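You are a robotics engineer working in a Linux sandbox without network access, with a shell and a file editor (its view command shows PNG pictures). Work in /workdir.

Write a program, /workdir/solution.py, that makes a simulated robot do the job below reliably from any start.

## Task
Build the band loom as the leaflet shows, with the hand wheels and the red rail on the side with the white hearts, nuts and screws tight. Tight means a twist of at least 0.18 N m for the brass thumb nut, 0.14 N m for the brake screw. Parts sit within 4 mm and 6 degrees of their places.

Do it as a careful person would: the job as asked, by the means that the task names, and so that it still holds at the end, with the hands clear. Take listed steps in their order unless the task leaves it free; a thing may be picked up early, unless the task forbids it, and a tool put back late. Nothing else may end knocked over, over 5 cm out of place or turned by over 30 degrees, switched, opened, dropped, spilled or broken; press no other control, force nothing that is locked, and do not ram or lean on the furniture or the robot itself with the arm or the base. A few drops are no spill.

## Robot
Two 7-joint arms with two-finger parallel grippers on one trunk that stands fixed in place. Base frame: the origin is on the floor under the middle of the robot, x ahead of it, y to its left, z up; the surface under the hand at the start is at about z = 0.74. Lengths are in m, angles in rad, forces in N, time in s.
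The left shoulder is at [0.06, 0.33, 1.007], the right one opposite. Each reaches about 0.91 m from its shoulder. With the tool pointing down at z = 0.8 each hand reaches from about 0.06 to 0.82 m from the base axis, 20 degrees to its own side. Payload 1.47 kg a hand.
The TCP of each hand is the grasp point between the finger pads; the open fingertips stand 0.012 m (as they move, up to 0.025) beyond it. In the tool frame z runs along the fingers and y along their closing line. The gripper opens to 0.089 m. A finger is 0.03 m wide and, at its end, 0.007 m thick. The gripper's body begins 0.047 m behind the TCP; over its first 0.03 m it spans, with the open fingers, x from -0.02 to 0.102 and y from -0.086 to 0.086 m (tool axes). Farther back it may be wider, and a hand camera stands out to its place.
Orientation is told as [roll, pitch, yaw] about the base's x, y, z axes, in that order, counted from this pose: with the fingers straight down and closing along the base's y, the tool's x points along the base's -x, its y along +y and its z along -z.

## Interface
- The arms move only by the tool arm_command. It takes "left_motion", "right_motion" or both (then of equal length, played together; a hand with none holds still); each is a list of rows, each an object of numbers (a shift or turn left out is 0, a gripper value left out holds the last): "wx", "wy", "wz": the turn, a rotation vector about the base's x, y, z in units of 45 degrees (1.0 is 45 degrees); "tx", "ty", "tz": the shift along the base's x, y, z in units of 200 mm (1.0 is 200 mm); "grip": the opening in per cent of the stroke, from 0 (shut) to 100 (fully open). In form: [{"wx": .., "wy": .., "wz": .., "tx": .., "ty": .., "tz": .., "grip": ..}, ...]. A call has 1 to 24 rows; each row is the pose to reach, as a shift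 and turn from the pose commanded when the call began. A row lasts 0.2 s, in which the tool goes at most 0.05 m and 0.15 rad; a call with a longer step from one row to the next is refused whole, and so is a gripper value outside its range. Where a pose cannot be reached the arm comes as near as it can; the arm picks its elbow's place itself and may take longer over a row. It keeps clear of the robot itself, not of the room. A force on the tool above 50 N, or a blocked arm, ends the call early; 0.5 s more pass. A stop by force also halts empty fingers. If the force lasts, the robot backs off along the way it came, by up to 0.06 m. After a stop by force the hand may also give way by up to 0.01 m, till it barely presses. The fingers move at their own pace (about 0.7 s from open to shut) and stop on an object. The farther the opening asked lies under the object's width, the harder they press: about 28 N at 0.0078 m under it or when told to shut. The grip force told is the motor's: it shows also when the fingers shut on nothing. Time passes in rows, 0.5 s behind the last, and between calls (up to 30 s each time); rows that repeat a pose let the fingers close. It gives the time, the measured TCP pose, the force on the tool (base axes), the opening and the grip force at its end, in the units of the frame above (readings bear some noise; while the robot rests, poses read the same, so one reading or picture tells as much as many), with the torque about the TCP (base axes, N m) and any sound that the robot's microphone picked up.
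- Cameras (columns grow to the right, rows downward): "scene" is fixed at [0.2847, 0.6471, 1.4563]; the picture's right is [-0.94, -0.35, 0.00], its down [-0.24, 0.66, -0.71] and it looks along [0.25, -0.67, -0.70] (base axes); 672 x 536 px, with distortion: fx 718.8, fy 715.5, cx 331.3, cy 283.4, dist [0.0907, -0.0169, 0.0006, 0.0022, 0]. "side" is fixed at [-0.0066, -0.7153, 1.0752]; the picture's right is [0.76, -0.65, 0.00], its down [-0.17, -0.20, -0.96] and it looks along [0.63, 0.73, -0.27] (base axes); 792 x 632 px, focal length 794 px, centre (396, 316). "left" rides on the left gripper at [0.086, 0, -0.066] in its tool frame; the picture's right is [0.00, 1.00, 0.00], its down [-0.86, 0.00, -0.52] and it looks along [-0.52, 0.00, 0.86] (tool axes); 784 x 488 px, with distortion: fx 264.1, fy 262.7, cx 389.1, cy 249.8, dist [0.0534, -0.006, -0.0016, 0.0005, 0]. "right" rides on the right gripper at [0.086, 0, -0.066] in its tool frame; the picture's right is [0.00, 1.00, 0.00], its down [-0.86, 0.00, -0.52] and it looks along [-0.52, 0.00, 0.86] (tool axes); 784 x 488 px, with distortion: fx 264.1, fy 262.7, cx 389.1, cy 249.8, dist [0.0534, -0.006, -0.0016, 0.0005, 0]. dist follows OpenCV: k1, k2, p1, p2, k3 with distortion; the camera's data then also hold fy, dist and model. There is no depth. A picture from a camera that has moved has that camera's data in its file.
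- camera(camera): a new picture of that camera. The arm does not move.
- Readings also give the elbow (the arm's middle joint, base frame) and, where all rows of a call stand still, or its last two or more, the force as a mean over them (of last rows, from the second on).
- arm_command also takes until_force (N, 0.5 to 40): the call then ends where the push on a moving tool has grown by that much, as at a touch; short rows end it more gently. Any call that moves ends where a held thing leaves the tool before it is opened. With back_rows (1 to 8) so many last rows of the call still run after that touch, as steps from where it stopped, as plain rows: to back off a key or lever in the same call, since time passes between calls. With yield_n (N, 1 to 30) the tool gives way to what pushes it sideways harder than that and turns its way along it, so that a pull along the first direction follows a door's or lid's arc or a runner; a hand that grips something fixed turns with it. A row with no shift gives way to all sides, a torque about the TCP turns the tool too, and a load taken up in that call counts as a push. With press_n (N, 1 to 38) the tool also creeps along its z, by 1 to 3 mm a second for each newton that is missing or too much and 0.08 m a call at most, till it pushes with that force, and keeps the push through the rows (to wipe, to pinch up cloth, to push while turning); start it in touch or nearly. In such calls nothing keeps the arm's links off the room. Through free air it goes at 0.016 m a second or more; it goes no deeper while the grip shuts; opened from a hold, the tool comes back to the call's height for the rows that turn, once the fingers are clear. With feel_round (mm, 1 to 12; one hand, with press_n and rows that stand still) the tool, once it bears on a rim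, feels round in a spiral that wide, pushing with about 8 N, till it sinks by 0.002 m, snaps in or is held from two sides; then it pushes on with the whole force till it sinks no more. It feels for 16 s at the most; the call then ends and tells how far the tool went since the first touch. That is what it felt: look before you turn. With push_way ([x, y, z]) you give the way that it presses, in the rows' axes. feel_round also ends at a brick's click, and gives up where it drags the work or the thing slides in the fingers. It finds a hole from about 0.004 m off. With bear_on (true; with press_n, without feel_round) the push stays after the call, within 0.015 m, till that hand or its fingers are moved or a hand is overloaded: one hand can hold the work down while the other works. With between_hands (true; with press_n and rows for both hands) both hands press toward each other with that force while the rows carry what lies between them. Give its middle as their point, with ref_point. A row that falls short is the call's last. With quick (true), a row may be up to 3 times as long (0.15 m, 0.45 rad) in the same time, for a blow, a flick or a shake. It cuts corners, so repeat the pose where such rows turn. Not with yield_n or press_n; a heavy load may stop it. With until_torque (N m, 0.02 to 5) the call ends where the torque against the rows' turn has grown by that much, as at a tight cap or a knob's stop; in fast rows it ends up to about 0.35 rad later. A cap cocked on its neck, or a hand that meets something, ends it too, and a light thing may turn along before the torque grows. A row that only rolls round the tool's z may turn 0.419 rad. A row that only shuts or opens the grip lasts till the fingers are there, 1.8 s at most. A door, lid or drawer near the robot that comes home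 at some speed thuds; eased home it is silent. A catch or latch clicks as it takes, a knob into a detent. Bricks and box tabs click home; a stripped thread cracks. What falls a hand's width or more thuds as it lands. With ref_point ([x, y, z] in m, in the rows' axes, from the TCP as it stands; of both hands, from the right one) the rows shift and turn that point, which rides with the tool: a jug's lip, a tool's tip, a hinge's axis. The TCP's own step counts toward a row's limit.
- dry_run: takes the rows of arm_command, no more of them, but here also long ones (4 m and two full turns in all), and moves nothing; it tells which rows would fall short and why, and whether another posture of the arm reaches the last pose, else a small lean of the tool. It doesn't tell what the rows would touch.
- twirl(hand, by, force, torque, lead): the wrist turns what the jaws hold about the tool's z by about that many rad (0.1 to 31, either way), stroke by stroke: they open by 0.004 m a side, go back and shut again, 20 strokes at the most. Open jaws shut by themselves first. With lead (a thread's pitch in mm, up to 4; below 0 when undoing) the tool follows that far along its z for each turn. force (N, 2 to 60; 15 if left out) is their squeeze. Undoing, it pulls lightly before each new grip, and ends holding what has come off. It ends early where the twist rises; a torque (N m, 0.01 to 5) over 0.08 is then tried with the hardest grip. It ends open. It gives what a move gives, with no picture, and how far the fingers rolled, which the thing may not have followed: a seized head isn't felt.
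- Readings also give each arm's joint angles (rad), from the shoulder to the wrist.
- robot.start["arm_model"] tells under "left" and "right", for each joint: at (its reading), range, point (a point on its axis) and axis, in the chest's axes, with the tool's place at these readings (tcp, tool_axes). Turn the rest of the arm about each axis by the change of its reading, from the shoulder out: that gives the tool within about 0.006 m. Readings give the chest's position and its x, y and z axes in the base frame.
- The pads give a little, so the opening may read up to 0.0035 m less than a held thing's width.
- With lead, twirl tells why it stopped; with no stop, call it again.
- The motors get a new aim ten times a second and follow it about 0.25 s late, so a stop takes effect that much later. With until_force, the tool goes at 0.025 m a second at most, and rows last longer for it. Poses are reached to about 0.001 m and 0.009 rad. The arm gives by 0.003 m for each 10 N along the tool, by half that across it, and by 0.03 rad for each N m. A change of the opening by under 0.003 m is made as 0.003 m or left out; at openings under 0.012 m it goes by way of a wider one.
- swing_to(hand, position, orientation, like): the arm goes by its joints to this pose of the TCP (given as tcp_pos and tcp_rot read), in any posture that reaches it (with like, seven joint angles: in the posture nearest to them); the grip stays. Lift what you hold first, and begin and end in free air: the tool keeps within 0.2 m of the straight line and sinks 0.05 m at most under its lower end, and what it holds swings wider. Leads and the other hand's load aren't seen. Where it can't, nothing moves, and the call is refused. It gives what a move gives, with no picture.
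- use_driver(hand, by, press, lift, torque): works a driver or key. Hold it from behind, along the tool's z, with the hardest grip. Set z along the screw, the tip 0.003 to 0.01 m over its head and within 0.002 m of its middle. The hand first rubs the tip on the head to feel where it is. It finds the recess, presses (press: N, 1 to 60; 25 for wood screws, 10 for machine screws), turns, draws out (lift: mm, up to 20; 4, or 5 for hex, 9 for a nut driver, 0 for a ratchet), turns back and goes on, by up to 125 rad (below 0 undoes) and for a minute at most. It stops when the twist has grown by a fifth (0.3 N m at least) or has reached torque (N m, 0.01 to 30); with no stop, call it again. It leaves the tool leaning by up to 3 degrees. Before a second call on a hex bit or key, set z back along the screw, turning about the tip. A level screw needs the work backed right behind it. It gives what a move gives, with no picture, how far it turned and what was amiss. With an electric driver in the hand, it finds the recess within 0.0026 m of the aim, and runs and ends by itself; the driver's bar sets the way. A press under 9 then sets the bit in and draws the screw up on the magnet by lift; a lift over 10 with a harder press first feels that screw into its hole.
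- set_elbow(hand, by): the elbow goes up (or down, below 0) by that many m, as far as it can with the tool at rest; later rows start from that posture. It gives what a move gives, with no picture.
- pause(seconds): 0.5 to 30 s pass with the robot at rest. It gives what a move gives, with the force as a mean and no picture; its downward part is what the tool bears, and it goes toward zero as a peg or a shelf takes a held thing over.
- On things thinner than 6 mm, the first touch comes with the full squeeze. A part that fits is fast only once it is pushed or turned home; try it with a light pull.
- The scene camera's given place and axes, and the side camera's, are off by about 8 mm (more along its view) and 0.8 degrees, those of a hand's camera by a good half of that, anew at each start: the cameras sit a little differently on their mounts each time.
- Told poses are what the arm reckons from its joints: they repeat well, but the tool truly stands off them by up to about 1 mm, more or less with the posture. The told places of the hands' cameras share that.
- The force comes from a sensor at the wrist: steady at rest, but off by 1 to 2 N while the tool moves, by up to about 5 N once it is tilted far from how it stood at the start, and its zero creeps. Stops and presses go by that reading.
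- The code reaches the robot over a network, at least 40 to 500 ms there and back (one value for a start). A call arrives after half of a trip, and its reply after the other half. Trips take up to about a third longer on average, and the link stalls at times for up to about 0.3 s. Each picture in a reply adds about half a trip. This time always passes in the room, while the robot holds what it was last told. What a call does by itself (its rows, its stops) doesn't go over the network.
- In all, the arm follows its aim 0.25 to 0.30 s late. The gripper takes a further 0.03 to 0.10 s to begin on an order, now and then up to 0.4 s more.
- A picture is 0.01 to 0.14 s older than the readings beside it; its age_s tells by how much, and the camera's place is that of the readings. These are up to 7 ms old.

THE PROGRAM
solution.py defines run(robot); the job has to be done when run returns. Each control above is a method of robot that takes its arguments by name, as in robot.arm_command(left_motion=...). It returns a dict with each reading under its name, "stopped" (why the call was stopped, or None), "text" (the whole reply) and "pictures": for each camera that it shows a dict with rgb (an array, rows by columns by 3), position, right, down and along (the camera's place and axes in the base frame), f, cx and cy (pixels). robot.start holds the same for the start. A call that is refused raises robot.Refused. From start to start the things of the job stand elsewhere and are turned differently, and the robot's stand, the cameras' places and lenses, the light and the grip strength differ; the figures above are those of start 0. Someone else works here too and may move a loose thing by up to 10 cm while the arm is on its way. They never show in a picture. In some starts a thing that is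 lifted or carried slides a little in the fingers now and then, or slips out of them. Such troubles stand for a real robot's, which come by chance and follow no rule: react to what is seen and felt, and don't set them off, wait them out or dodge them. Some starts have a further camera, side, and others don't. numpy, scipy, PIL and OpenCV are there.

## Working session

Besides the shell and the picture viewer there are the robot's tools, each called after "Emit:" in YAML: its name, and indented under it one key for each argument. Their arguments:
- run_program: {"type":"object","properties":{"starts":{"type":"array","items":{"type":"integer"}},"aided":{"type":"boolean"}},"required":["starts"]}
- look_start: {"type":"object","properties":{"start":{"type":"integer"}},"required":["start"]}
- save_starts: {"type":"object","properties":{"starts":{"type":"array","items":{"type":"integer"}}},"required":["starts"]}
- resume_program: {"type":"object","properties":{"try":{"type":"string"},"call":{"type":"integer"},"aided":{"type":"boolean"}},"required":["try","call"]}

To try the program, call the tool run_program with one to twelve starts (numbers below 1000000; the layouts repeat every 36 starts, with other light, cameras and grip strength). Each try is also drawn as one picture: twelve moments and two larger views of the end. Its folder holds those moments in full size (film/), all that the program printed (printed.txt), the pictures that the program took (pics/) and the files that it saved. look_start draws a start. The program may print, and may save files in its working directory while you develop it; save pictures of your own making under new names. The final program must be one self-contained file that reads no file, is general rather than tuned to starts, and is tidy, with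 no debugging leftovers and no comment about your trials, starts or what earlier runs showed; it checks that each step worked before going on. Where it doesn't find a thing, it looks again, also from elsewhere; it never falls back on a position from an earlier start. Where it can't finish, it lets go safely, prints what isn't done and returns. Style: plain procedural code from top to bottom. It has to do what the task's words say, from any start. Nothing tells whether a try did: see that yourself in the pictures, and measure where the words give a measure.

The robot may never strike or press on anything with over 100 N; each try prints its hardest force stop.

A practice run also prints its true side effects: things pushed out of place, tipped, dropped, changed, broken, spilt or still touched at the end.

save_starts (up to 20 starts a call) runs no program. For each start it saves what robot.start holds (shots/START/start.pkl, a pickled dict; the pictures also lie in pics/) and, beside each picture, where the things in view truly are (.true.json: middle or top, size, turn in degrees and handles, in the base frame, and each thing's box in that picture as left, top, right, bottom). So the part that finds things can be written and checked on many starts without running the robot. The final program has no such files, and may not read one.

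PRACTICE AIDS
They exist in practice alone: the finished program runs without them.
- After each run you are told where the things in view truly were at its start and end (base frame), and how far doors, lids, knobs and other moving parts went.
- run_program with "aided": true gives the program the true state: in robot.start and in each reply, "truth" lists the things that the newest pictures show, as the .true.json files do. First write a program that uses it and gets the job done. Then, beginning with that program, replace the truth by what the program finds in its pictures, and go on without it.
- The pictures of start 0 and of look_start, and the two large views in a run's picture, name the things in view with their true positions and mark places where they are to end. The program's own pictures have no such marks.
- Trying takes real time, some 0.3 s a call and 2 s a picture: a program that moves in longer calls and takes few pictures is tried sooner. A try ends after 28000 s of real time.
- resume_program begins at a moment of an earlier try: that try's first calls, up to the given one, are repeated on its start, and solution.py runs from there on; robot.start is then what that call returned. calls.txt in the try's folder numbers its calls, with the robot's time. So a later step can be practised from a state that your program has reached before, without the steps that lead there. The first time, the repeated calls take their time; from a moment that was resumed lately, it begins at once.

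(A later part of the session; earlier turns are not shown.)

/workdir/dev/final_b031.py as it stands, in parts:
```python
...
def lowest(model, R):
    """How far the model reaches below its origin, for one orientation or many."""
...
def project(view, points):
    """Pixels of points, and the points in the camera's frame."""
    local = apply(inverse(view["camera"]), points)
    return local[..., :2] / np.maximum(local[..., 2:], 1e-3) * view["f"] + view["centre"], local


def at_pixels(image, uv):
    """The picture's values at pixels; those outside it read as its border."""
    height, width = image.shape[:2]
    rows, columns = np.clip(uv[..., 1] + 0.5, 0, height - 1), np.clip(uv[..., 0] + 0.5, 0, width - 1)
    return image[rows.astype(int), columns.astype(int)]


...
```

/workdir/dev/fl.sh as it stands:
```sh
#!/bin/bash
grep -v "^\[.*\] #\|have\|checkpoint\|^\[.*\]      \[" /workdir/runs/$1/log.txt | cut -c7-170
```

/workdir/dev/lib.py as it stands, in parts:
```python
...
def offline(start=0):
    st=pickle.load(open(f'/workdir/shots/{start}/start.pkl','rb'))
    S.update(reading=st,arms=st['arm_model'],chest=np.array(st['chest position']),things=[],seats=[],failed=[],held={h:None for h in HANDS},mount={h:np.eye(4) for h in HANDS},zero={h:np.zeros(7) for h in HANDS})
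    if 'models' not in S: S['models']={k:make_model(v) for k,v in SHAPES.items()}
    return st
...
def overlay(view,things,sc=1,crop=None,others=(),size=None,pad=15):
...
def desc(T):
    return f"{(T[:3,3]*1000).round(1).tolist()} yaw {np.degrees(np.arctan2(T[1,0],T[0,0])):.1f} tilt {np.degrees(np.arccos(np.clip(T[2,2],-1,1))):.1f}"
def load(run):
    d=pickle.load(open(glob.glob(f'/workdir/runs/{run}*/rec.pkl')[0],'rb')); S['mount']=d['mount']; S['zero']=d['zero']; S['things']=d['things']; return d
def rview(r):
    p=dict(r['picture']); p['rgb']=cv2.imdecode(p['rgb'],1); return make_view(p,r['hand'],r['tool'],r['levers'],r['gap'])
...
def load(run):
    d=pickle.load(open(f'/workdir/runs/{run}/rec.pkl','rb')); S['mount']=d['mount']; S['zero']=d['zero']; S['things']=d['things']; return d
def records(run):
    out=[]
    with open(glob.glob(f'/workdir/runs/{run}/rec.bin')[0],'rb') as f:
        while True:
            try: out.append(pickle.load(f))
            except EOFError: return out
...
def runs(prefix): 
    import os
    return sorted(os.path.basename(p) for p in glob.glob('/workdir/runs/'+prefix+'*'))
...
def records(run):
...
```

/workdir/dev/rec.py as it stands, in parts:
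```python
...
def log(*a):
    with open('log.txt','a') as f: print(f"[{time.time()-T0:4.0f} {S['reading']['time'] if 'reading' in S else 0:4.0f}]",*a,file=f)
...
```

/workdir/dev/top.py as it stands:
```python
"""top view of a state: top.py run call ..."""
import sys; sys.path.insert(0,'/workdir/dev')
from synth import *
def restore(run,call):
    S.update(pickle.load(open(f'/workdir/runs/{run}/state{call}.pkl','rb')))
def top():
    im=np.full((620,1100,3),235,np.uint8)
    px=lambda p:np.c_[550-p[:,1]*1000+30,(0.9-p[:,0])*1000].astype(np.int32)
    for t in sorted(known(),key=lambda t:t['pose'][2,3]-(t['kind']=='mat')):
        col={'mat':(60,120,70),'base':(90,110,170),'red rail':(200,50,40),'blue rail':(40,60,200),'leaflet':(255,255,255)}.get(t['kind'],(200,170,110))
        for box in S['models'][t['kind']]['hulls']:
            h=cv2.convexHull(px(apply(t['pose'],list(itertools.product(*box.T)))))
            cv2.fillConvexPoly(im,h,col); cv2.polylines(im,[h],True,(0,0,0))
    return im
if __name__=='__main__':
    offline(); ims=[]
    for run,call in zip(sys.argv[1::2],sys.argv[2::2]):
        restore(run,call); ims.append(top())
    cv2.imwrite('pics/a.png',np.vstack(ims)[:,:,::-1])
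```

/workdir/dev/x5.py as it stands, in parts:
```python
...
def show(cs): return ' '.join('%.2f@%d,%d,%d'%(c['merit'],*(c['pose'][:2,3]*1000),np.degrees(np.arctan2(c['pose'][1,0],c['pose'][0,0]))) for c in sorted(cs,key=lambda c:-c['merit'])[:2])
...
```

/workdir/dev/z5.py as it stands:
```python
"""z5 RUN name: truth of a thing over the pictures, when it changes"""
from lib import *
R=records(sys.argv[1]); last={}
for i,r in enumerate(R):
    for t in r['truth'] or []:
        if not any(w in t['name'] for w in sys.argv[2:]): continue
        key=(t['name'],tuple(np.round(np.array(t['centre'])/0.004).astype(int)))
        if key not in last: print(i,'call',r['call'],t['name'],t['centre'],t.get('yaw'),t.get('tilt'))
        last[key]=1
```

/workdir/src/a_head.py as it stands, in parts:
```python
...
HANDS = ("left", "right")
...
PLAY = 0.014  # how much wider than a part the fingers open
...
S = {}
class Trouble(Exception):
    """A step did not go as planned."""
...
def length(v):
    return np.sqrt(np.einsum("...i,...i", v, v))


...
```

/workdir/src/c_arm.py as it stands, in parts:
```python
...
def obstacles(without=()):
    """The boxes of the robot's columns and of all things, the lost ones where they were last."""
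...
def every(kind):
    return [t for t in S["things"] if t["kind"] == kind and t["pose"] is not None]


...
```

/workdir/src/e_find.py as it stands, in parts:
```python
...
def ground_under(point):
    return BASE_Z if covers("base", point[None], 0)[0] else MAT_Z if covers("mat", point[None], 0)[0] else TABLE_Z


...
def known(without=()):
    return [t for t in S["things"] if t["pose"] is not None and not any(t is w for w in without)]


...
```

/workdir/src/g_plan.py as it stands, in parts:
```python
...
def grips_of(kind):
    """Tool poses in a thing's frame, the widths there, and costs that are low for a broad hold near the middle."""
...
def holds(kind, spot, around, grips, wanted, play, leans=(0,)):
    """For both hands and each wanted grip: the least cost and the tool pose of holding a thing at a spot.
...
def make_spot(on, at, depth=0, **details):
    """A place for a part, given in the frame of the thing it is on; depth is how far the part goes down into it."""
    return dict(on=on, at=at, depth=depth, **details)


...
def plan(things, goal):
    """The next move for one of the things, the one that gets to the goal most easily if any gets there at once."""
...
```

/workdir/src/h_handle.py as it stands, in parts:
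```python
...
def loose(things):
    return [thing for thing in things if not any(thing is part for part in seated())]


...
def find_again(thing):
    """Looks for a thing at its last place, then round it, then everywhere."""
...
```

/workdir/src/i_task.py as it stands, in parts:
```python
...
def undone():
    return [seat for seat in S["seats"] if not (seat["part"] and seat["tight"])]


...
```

```bash
cd /workdir; bash dev/fl.sh 033_start4018 | awk '/DROP blue/{p=1} /PLAN nut/{p=0} p' | grep -v "round\|loom" | cut -c1-150 | head -50; cd dev; python3 z5.py 033_start4018 "plain rail" | tail -22
```

```text
 903] DROP blue rail 3 6
 907] FELL [([0.492, 0.029, 0.827], 0, 90.0), ([0.668, 0.029, 0.757], 90, -89.0)] base [560.4, 28.7, 772.0] yaw -0.1 tilt 0.0
 907] TROUBLE the blue rail slipped out of the fingers
 934] found again blue rail [668.1, 28.1, 757.3] yaw 91.2 tilt 90.0 0.6 False loose
 934] TROUBLE no way to grip the blue rail was found
 962] found again blue rail [668.2, 28.0, 757.3] yaw 91.2 tilt 90.0 0.68 True loose
 985] TROUBLE no way to grip the blue rail was found
1019] found again blue rail [673.5, 53.9, 755.7] yaw -88.7 tilt 0.0 0.58 False loose
1019] TROUBLE no way to grip the blue rail was found
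1034] found again blue rail [667.5, 53.9, 756.8] yaw 91.3 tilt 90.0 0.57 False loose
1034] TROUBLE no way to grip the blue rail was found
1062] found again blue rail [667.3, 53.9, 756.8] yaw 91.3 tilt 90.0 0.64 True loose
1085] TROUBLE no way to grip the blue rail was found
1118] found again blue rail [672.8, 81.0, 757.0] yaw -88.7 tilt 90.0 0.69 False loose
1118] PLAN blue rail left 11.3 stop
1127] pick blue rail 0.73 [ 0.4  0.5 -0.   0.2 -0.  -0.7] [673.2, 81.4, 757.0] yaw -88.7 tilt 90.0
1142] in hand 0.76 [ 0.1  0.4  0.  -0.2] 0.59 [  1.    0.7  -3.7 -31.8] 
1152] placed 0.71 [ 0.6  0.2 -0.7 -2.2 -3.5  2.4]
1152] PLAN blue rail right 5.4 final
1165] pick blue rail 0.64 [-0.2 -0.1  0.2 13.6  2.   9.8] [570.0, -261.3, 785.4] yaw -179.4 tilt 45.7
1177] in hand 0.80 [ 0.5 -0.1  0.1 -0.5] 0.58 [  0.   -0.1   0.5 -12.8] 
1192] left 0.7 aim, at [ 0.   0.   0.  -0.5] push [0.2 0.6]
1196] placed 0.71 [-0.5 -1.6 -0.  -0.1  0.  -2.8]
1196] PLAN washer left 1.7 final
1208] pick washer 0.88 [ 0.1  0.   0.  -0.   0.1  0. ] [639.6, 322.6, 751.9] yaw 5.2 tilt 0.0
1220] in hand 0.69 [-0.5 -0.3  0.  -0. ] 0.49 [  0.1  -0.4  -0.7 -16.7] 
1228] left 22.2 aim, at [ 0.   0.   0.1 -0.1] push [-0.5  0.2]
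1238] left -0.1 aim, at [-0.6 -0.  -0.8  0.2] push [-0.  -0.2]
1241] placed 0.81 [ 0.   0.3  0.   0.1 -0.   0. ]
1241] PLAN washer left 1.7 final
1247] pick washer 0.82 [-0.1 -0.  -0.   0.   0.   0. ] [414.4, 396.7, 751.7] yaw -1.2 tilt 180.0
1260] in hand 0.66 [ 1.2  0.   0.1 -0.1] 0.44 [  0.2  -0.2   1.4 -15.9] 
1268] left 20.9 aim, at [ 0.   0.  -0.5 -0.2] push [-0.2  0. ]
1272] left 21.3 aim, at [0.4 0.  0.6 0. ] push [-0.2 -0.3]
1275] left 20.4 aim, at [-0.2  0.6 -0.7  0. ] push [-0.8  0. ]
1278] left 21.3 aim, at [ 0.2 -0.6  1.  -1.3] push [-0.2  0.1]
1282] left 20.4 aim, at [ 0.2  0.6 -0.4  0. ] push [-0.7 -0.4]
1286] left 20.3 aim, at [-0.  -0.8 -0.7 -0.7] push [-0.6  0. ]
1289] left 20.8 aim, at [ 0.2  0.8 -0.2  0.1] push [-0.4 -0.3]
1292] left 21.3 aim, at [ 1.2 -0.   1.5  0.5] push [-0.1 -0.4]
1295] left 21.3 aim, at [ 0.6 -0.6  1.5 -0.8] push [-0.1 -0.4]
1300] left 19.7 aim, at [-1.2  0.6 -1.6  0.1] push [-1.2 -1.2]
1305] left 19.7 aim, at [-1.6 -0.8 -1.3 -0.5] push [-0.1 -0.5]
1310] left 20.4 aim, at [-0.4 -1.4 -1.  -0.9] push [-2.1  0.8]
1319] left -2.6 aim, at [-2.2 -0.4 -2.1 -0.3] push [-0.2 -0.3]
1322] placed 0.77 [ 0.4 -0.4  0.   0.   0.   0. ]
0 call 6 plain rail [0.692, 0.03, 0.757] -90.0 0
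86 call 374 plain rail [0.668, 0.029, 0.757] -89.0 90
98 call 408 plain rail [0.667, 0.055, 0.757] -89.0 90
113 call 448 plain rail [0.667, 0.082, 0.757] -89.0 90
120 call 468 plain rail [0.569, -0.266, 0.801] 0.0 132
121 call 473 plain rail [0.569, -0.265, 0.788] 0.0 135
123 call 483 plain rail [0.629, 0.029, 0.882] 90.0 180
124 call 491 plain rail [0.627, 0.029, 0.833] 90.0 180
```

```bash
cd /workdir; ls runs/033_start4000/*.pkl | sed 's/.*state//; s/.pkl//' | sort -n | tail -16 | tr '\n' ' '; cat > dev/z6.py <<'EOF'
"""why is there no way: z6 run call"""
from top import *
offline()
for run,call in zip(sys.argv[1::2],sys.argv[2::2]):
    restore(run,call); seat=undone()[0]; kind=seat['kind']; h=loose(every(kind))[0]
    print('==',run,kind,desc(h['pose']),'up',h['pose'][2,:3].round(2),'z',h['pose'][:3,2].round(2),'base',desc(every('base')[0]['pose']),len(S['failed']))
    g=grips_of(kind); around=obstacles([h]); allg=g['widths']>0
    for play in (PLAY,PLAY/2):
        a=holds(kind,make_spot(h,np.eye(4),0.018),around,g,allg,play)[0]; b=holds(kind,seat,around,g,allg,play)[0]
        for w in np.unique(g['widths']):
            m=g['widths']==w
            f=lambda c:sorted(set((int(round(np.degrees(np.arctan2(-T[0 if w>0.02 else 1,2],-T[2,2])))),int(round(T[2,3]*1000))) for T in g['tools'][m&np.isfinite(c).any(0)]))[:14]
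            print(' play',play,'w',round(w*1000,1),m.sum(),'take',np.isfinite(a[:,m]).sum(1),f(a),'\n        put',np.isfinite(b[:,m]).sum(1),f(b))
    print(show(plan([h],seat)))
EOF
cd dev; python3 z6.py 033_start4000 $(ls ../runs/033_start4000/*.pkl | sed 's/.*state//; s/.pkl//' | sort -n | tail -2 | head -1)
```

```text
706 721 740 746 774 802 830 858 886 914 942 970 998 1026 1054 1082 == 033_start4000 heddle [395.6, 255.7, 754.3] yaw -2.6 tilt 84.5 up [1.  0.  0.1] z [-1.  -0.   0.1] base [459.7, 30.4, 772.0] yaw -0.1 tilt 0.0 0
 play 0.014 w 5.4 146 take [0 0] [] 
        put [0 0] []
 play 0.014 w 12.0 28 take [0 0] [] 
        put [14 14] [(-45, 50), (-30, 53), (-15, 55), (0, 56), (15, 55), (30, 53), (45, 50)]
 play 0.014 w 68.0 42 take [0 4] [(-75, 42), (75, 42)] 
        put [18 18] [(-60, 47), (-45, 52), (-30, 55), (-15, 57), (0, 54), (0, 58), (15, 57), (30, 55), (45, 52), (60, 47)]
 play 0.007 w 5.4 146 take [0 0] [] 
        put [0 0] []
 play 0.007 w 12.0 28 take [0 0] [] 
        put [14 14] [(-45, 50), (-30, 53), (-15, 55), (0, 56), (15, 55), (30, 53), (45, 50)]
 play 0.007 w 68.0 42 take [0 4] [(-75, 42), (75, 42)] 
        put [18 16] [(-60, 47), (-45, 49), (-45, 52), (-30, 55), (-15, 57), (0, 58), (15, 57), (30, 55), (45, 49), (45, 52), (60, 47)]
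inf left final grip [-0.0, 18.0, 32.0] w12 take [-91.0, 5.0, -15.0] put [180.0, 75.0, -0.0]
```

```bash
cd /workdir/dev; L(){ ls ../runs/$1/*.pkl | sed 's/.*state//; s/.pkl//' | sort -n | tail -$2 | head -1; }; python3 z6.py 033_start4012 725 033_start4012 $(L 033_start4012 1) 033_start4018 $(L 033_start4018 1) 033_start4024 $(L 033_start4024 1) | grep -v "put\|0.014"; cd ..; cat > dev/z7.py <<'EOF'
"""z7 run call n: crops of the last pictures before a checkpoint with the loose part drawn"""
from top import *
offline(); tiles=[]
for run,call in zip(sys.argv[1::2],sys.argv[2::2]):
    R=[r for r in records(run) if r['call']<=int(call)][-3:]
    restore(run,call); seat=undone()[0]; h=loose(every(seat['kind']))[0]
    for r in R:
        im=overlay(rview(r),[h],crop=h,others=known(),size=400,pad=30); tiles.append(cv2.copyMakeBorder(im,0,401-im.shape[0],0,401-im.shape[1],0)[:400,:400])
cv2.imwrite('/workdir/pics/a.png',np.vstack([np.hstack(tiles[i:i+3]) for i in range(0,len(tiles),3)])[...,::-1])
EOF
cd dev; python3 z7.py 033_start4012 725 033_start4018 $(L 033_start4018 1) 033_start4024 $(L 033_start4024 1)
```

```text
== 033_start4012 heddle [659.0, -455.1, 795.5] yaw 89.9 tilt 0.0 up [-0.  0.  1.] z [0. 0. 1.] base [608.3, -70.0, 772.0] yaw -0.4 tilt 0.0 2
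 play 0.007 w 5.4 146 take [0 0] [] 
 play 0.007 w 12.0 28 take [0 6] [(-15, 55), (0, 56), (15, 55)] 
 play 0.007 w 68.0 42 take [ 0 36] [(-60, 47), (-45, 49), (-45, 52), (-30, 52), (-30, 55), (-15, 50), (-15, 53), (-15, 57), (0, 50), (0, 54), (0, 58), (15, 50), (15, 53), (15, 57)] 
== 033_start4012 heddle [647.5, -374.2, 772.1] yaw 178.8 tilt 90.4 up [ 0.9   0.43 -0.01] z [ 0.01  1.   -0.01] base [608.3, -70.0, 772.0] yaw -0.4 tilt 0.0 14
 play 0.007 w 5.4 146 take [0 0] [] 
 play 0.007 w 12.0 28 take [0 0] [] 
 play 0.007 w 68.0 42 take [0 0] [] 
== 033_start4018 heddle [583.7, -193.7, 772.5] yaw 154.0 tilt 114.2 up [ 0.91 -0.   -0.41] z [-0.82  0.39 -0.41] base [560.5, 29.0, 772.0] yaw 0.0 tilt 0.0 4
 play 0.007 w 5.4 146 take [0 0] [] 
 play 0.007 w 12.0 28 take [0 0] [] 
 play 0.007 w 68.0 42 take [0 0] [] 
== 033_start4024 heddle [594.8, -195.7, 768.6] yaw -80.0 tilt 70.6 up [0.94 0.07 0.33] z [-0.36  0.87  0.33] base [559.8, -19.6, 772.0] yaw -0.1 tilt 0.0 1
 play 0.007 w 5.4 146 take [0 0] [] 
 play 0.007 w 12.0 28 take [0 0] [] 
 play 0.007 w 68.0 42 take [0 0] [] 
```

View /workdir/pics/a.png

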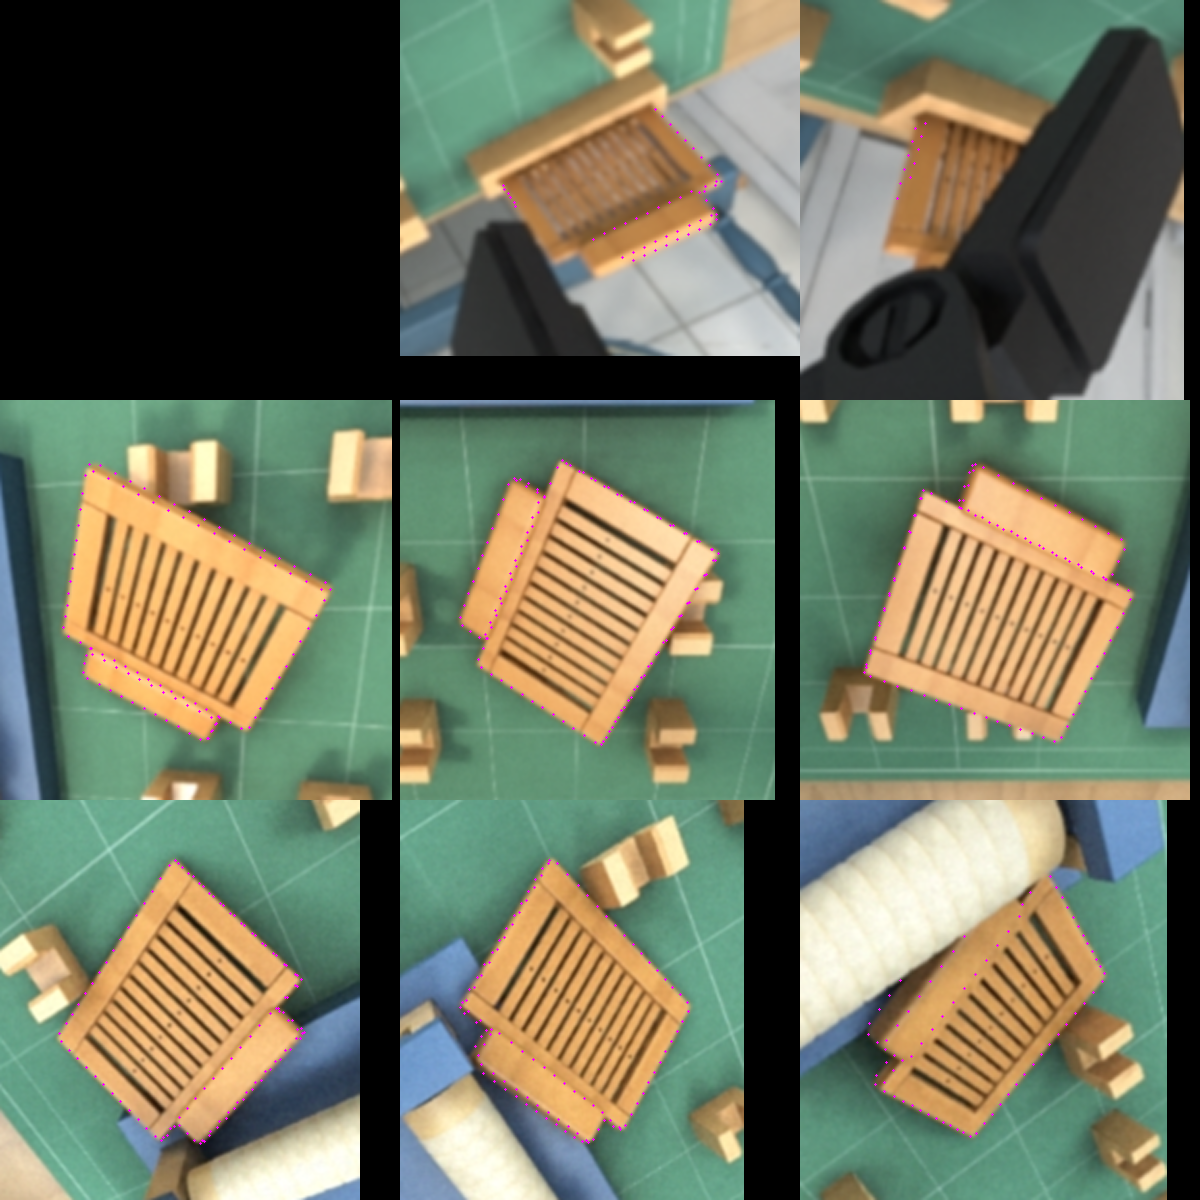

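```bash
cd /workdir; cp -r src dev/src_b033; cat > dev/z8.py <<'EOF'
"""collect the drop cases of stress runs: state, views after the drop, truth"""
from top import *
import re,os
offline(); os.makedirs('/workdir/runs/cases',exist_ok=True)
for run in runs(sys.argv[1]):
    L=open(f'/workdir/runs/{run}/log.txt').read().split('\n'); R=records(run); state=None
    for i,l in enumerate(L):
        m=re.search(r'checkpoint (\d+)',l)
        if m: state=m[1]
        m=re.search(r'DROP (.*) \d+ \d+$',l)
        if not m: continue
        kind=m[1]; m=re.search(r'#(\d+).* p=(\[.*?\])',L[i+1]); call=int(m[1]); p=np.array(eval(m[2]))/1000
        end=next((j for j in range(i,len(L)) if 'found again' in L[j] or 'FAILED' in L[j] or 'placed' in L[j]),len(L)-1)
        last=max([int(m[1]) for l in L[i:end] for m in [re.search(r'#(\d+)',l)] if m])
        rs=[r for r in R if call<r['call']<=last and not r['held']][:30]
        if not rs: continue
        restore(run,state); n=len(S['things'])
        k=[j for j,t in enumerate(rs[0]['things']) if t['pose'] is None and t['kind']==kind]
        if not k: continue
        before=[r for r in R if r['call']<call][-1]
        old=[np.array(t['centre']) for r in R if r['call']<call for t in r['truth'] or [] if NAMES.get(t['name'],t['name'])==kind]
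        new=[t for r in rs[:12] for t in r['truth'] or [] if NAMES.get(t['name'],t['name'])==kind]
        others=[t['pose'][:3,3] for t in rs[0]['things'] if t['kind']==kind and t['pose'] is not None]
        new=[t for t in new if all(length(np.array(t['centre'])-o)>0.012 for o in others)]
        tr=new[-1] if new else None
        pickle.dump(dict(run=run,state=state,kind=kind,index=k[0],p=p,records=rs,truth=tr),open(f'/workdir/runs/cases/{run}_{call}.pkl','wb'))
        print(run,call,kind,len(rs),p.round(3),tr and (tr['centre'],tr['tilt']))
EOF
cd dev; python3 z8.py 033
```

```text
033_start4000 188 grooved post 3 [0.474 0.236 0.868] ([0.476, 0.257, 0.782], 0)
033_start4000 336 nut 9 [0.392 0.031 0.906] ([0.103, 0.049, 0.147], 180)
033_start4000 713 heddle 3 [ 0.52  -0.311  0.902] ([0.509, -0.36, 0.771], 90)
033_start4000 730 heddle 3 [ 0.518 -0.262  0.884] ([0.473, -0.289, 0.753], 88)
033_start4003 335 red rail 30 [0.493 0.1   0.904] ([0.518, 0.028, 0.836], 179)
033_start4009 150 grooved post 6 [0.386 0.126 0.949] ([0.416, 0.087, 0.788], 90)
033_start4009 297 washer 30 [0.367 0.121 0.895] ([0.336, 0.127, 0.84], 0)
033_start4009 878 screw 30 [ 0.353 -0.046  0.894] None
033_start4009 1315 heddle 3 [ 0.464 -0.295  0.894] ([0.462, -0.304, 0.804], 11)
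033_start4009 1331 heddle 6 [0.412 0.08  0.946] ([0.41, 0.08, 0.817], 0)
033_start4012 211 grooved post 9 [0.662 0.098 0.928] ([0.587, 0.118, 0.777], 68)
033_start4012 355 red rail 3 [ 0.466 -0.117  0.879] ([0.469, -0.079, 0.757], 0)
033_start4012 531 screw 9 [ 0.588 -0.108  0.88 ] None
033_start4012 732 heddle 3 [ 0.668 -0.396  0.913] ([0.653, -0.379, 0.775], 90)
033_start4015 133 notched post 3 [0.744 0.45  0.889] ([0.759, 0.476, 0.774], 0)
033_start4015 291 blue rail 30 [0.65  0.112 0.957] ([0.592, 0.063, 0.802], 24)
033_start4018 123 notched post 3 [0.676 0.054 0.906] ([0.772, 0.023, 0.749], 90)
033_start4018 212 warp beam 6 [0.556 0.131 0.885] ([0.556, 0.105, 0.792], 90)
033_start4018 253 cloth beam 3 [ 0.566 -0.174  0.844] ([0.564, -0.143, 0.765], 88)
033_start4018 286 red rail 6 [0.484 0.061 0.914] ([0.417, 0.005, 0.757], 180)
033_start4018 370 blue rail 6 [0.629 0.074 0.92 ] ([0.668, 0.029, 0.757], 90)
033_start4018 626 screw 3 [0.397 0.152 0.826] ([0.411, 0.083, 0.764], 180)
033_start4018 678 heddle 3 [ 0.609 -0.354  0.903] ([0.609, -0.354, 0.796], 0)
033_start4018 694 heddle 3 [ 0.621 -0.171  0.92 ] ([0.638, -0.217, 0.782], 43)
033_start4018 711 heddle 9 [ 0.621 -0.106  0.961] ([0.595, -0.217, 0.774], 106)
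033_start4021 257 cloth beam 6 [ 0.552 -0.13   0.877] ([0.554, -0.13, 0.81], 90)
033_start4021 332 washer 3 [0.603 0.184 0.858] ([0.596, 0.2, 0.752], 0)
033_start4021 426 washer 30 [ 0.49  -0.02   0.906] ([0.489, -0.005, 0.84], 0)
033_start4021 760 nut 3 [0.451 0.153 0.882] ([0.454, 0.161, 0.755], 0)
033_start4021 780 nut 9 [0.54  0.043 0.887] ([0.536, 0.062, 0.785], 90)
033_start4021 847 screw 10 [ 0.492 -0.323  0.849] ([0.536, -0.328, 0.757], 61)
033_start4021 908 heddle 30 [ 0.56  -0.021  0.938] ([0.561, -0.019, 0.845], 45)
033_start4024 63 notched post 3 [0.702 0.03  0.884] ([0.768, 0.101, 0.749], 90)
033_start4024 237 red rail 6 [0.49  0.026 0.915] ([0.414, -0.04, 0.757], 180)
033_start4024 440 screw 3 [ 0.481 -0.289  0.847] None
033_start4024 487 screw 3 [0.4   0.111 0.86 ] None
033_start4024 559 heddle 6 [ 0.62  -0.225  0.912] ([0.595, -0.196, 0.768], 71)
033_start4027 147 grooved post 30 [ 0.5   -0.07   0.949] ([0.512, -0.062, 0.879], 27)
033_start4031 406 washer 3 [0.514 0.158 0.882] ([0.517, 0.172, 0.752], 0)
033_start4031 577 heddle 6 [ 0.565 -0.167  0.963] ([0.568, -0.166, 0.791], 19)
033_start4031 601 heddle 9 [ 0.523 -0.055  0.985] ([0.505, -0.034, 0.834], 51)
```

```bash
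cd /workdir; cat > dev/z9.py <<'EOF'
"""find_again on the recorded drop cases, with the recorded views standing in for new ones"""
from top import *
offline()
def case(f):
    c=pickle.load(open(f,'rb')); restore(c['run'],c['state']); S.setdefault('gains',dict.fromkeys(HANDS,1))
    rs=c['records']; S['mount'],S['zero']=rs[0]['mount'],rs[0]['zero']
    thing=S['things'][c['index']]
    T=thing['pose'].copy(); T[:2,3]=c['p'][:2]; T[2,3]=ground_under(T[:3,3])+lowest(S['models'][c['kind']],T[:3,:3])
    for t,q in zip(S['things'],rs[0]['things']): t['pose']=q['pose']
    thing.update(pose=None,last=T,doubts=0); S['held']=dict.fromkeys(HANDS)
    return c,thing,[rview(r) for r in rs]
def run_case(f):
    c,thing,pool=case(f); used=[]
    def look_closer(point,count,distance):
        def worth(v):
            uv,l=project(v,point)
            return length(l)+0.1*any(v is u for u in used)+9*(not at_pixels(v['free'],uv) or l[2]<0.03)
        vs=[v for v in sorted(pool,key=worth)[:count] if worth(v)<0.45]; used.extend(vs); return vs
    def everywhere(*a): raise Trouble('not found')
    lib.look_closer=look_closer; lib.seek_everywhere=everywhere; t0=time.process_time()
    try: lib.find_again(thing)
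    except Trouble: pass
    tr=c['truth']; T=thing['pose']
    d=None if T is None or not tr else length(T[:3,3]-tr['centre'])*1000
    print(f.split('start')[1][:-4],c['kind'],'| NOT FOUND' if T is None else f"| {'BAD ' if d and d>(10 if 'beam' in c['kind'] else 5) else ''}d={d and round(d,1)} {desc(T)} m={thing['merit']:.2f}",'| true',tr and (tr['centre'],tr['yaw'],tr['tilt']),'%.0fs'%(time.process_time()-t0),flush=True)
if __name__=='__main__':
    fs=sorted(glob.glob('/workdir/runs/cases/*.pkl'))
    if sys.argv[1] in '01': fs=fs[int(sys.argv[1])::2]
    else: fs=[f for f in fs if any(a in f for a in sys.argv[1:])]
    for f in fs: run_case(f)
EOF
cd dev; export OMP_NUM_THREADS=1 OPENBLAS_NUM_THREADS=1; time (python3 z9.py 0 > /tmp/f0.txt 2>&1 & python3 z9.py 1 > /tmp/f1.txt 2>&1; wait); sort /tmp/f0.txt /tmp/f1.txt | tee /tmp/before.txt
```

```text
4000_188 grooved post | d=0.3 [475.9, 257.1, 782.2] yaw 126.3 tilt 0.0 m=0.82 | true ([0.476, 0.257, 0.782], 127.0, 0) 1s
4000_336 nut | NOT FOUND | true ([0.103, 0.049, 0.147], 76.0, 180) 5s
4000_713 heddle | d=0.8 [508.6, -360.1, 770.3] yaw -131.3 tilt 90.0 m=0.60 | true ([0.509, -0.36, 0.771], 120.0, 90) 6s
4000_730 heddle | d=1.2 [472.6, -289.8, 752.2] yaw 96.8 tilt 88.6 m=0.63 | true ([0.473, -0.289, 0.753], -79.0, 88) 4s
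4003_335 red rail | NOT FOUND | true ([0.518, 0.028, 0.836], 94.0, 179) 3s
4009_1315 heddle | NOT FOUND | true ([0.462, -0.304, 0.804], -90.0, 11) 6s
4009_1331 heddle | d=0.7 [410.0, 79.4, 816.6] yaw 89.8 tilt 0.0 m=0.62 | true ([0.41, 0.08, 0.817], -90.0, 0) 1s
4009_150 grooved post | d=0.2 [416.0, 86.9, 788.1] yaw 45.4 tilt 90.0 m=0.81 | true ([0.416, 0.087, 0.788], -10.0, 90) 1s
4009_297 washer | NOT FOUND | true ([0.336, 0.127, 0.84], -162.0, 0) 3s
4009_878 screw | NOT FOUND | true None 3s
4012_211 grooved post | d=1.3 [585.7, 118.1, 777.1] yaw -41.6 tilt 68.4 m=0.77 | true ([0.587, 0.118, 0.777], -41.0, 68) 2s
4012_355 red rail | d=0.5 [468.5, -79.1, 756.9] yaw -89.7 tilt 0.0 m=0.74 | true ([0.469, -0.079, 0.757], -90.0, 0) 3s
4012_531 screw | NOT FOUND | true None 3s
4012_732 heddle | d=0.8 [652.8, -378.4, 775.5] yaw 179.2 tilt 90.2 m=0.63 | true ([0.653, -0.379, 0.775], -180.0, 90) 4s
4015_133 notched post | d=0.7 [758.5, 476.3, 774.1] yaw -86.4 tilt 0.0 m=0.71 | true ([0.759, 0.476, 0.774], 93.0, 0) 6s
4015_291 blue rail | NOT FOUND | true ([0.592, 0.063, 0.802], 172.0, 24) 10s
4018_123 notched post | d=1.3 [772.1, 21.8, 748.5] yaw 85.8 tilt 90.0 m=0.76 | true ([0.772, 0.023, 0.749], 86.0, 90) 1s
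4018_212 warp beam | d=8.1 [564.0, 104.2, 792.0] yaw 92.2 tilt 90.0 m=0.68 | true ([0.556, 0.105, 0.792], -88.0, 90) 3s
4018_253 cloth beam | d=7.2 [571.0, -143.4, 766.3] yaw 14.6 tilt 92.3 m=0.58 | true ([0.564, -0.143, 0.765], 90.0, 88) 2s
4018_286 red rail | BAD d=6.3 [416.6, 3.9, 750.8] yaw 81.4 tilt 0.0 m=0.71 | true ([0.417, 0.005, 0.757], -99.0, 180) 3s
4018_370 blue rail | d=1.3 [668.3, 28.6, 758.2] yaw 91.1 tilt 90.0 m=0.68 | true ([0.668, 0.029, 0.757], -89.0, 90) 6s
4018_626 screw | d=1.3 [411.2, 81.8, 764.4] yaw -178.2 tilt 180.0 m=0.72 | true ([0.411, 0.083, 0.764], -135.0, 180) 3s
4018_678 heddle | d=1.5 [607.8, -354.8, 796.2] yaw 89.9 tilt 0.0 m=0.60 | true ([0.609, -0.354, 0.796], -90.0, 0) 1s
4018_694 heddle | d=1.8 [638.1, -218.8, 782.1] yaw -89.6 tilt 42.7 m=0.65 | true ([0.638, -0.217, 0.782], -90.0, 43) 5s
4018_711 heddle | d=0.9 [594.9, -217.8, 774.3] yaw -175.5 tilt 107.2 m=0.63 | true ([0.595, -0.217, 0.774], 7.0, 106) 12s
4021_257 cloth beam | d=7.2 [561.2, -129.8, 810.2] yaw 179.5 tilt 90.0 m=0.67 | true ([0.554, -0.13, 0.81], -91.0, 90) 2s
4021_332 washer | d=0.8 [596.3, 200.7, 751.9] yaw -22.9 tilt 0.0 m=0.77 | true ([0.596, 0.2, 0.752], -128.0, 0) 1s
4021_426 washer | NOT FOUND | true ([0.489, -0.005, 0.84], -129.0, 0) 3s
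4021_760 nut | d=0.6 [454.4, 161.3, 755.0] yaw -0.1 tilt 0.0 m=0.60 | true ([0.454, 0.161, 0.755], 141.0, 0) 1s
4021_780 nut | d=1.4 [535.7, 62.1, 786.4] yaw -11.0 tilt 90.0 m=0.49 | true ([0.536, 0.062, 0.785], -12.0, 90) 3s
4021_847 screw | d=1.8 [537.4, -327.2, 757.9] yaw -8.2 tilt 61.8 m=0.64 | true ([0.536, -0.328, 0.757], -65.0, 61) 3s
4021_908 heddle | NOT FOUND | true ([0.561, -0.019, 0.845], -79.0, 45) 6s
4024_237 red rail | d=1.1 [413.0, -39.8, 756.9] yaw -87.5 tilt 180.0 m=0.71 | true ([0.414, -0.04, 0.757], 92.0, 180) 2s
4024_440 screw | d=None [462.2, -306.0, 760.7] yaw 161.1 tilt 90.0 m=0.55 | true None 2s
4024_487 screw | d=None [398.6, 132.1, 760.2] yaw 146.4 tilt 90.0 m=0.58 | true None 2s
4024_559 heddle | d=1.2 [594.9, -195.9, 769.2] yaw -78.8 tilt 69.9 m=0.67 | true ([0.595, -0.196, 0.768], -80.0, 71) 8s
4024_63 notched post | d=0.7 [767.4, 101.0, 749.2] yaw 176.4 tilt 90.0 m=0.68 | true ([0.768, 0.101, 0.749], -3.0, 90) 2s
4027_147 grooved post | NOT FOUND | true ([0.512, -0.062, 0.879], 106.0, 27) 4s
4031_406 washer | d=1.0 [516.1, 171.6, 751.6] yaw -0.9 tilt 0.0 m=0.80 | true ([0.517, 0.172, 0.752], 39.0, 0) 1s
4031_577 heddle | d=2.0 [568.2, -167.8, 791.9] yaw -90.1 tilt 21.0 m=0.47 | true ([0.568, -0.166, 0.791], -90.0, 19) 14s
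4031_601 heddle | d=1.6 [503.5, -34.5, 834.4] yaw 91.0 tilt 50.4 m=0.66 | true ([0.505, -0.034, 0.834], -89.0, 51) 2s
real	1m43.460s
user	2m45.488s
sys	0m2.845s
```

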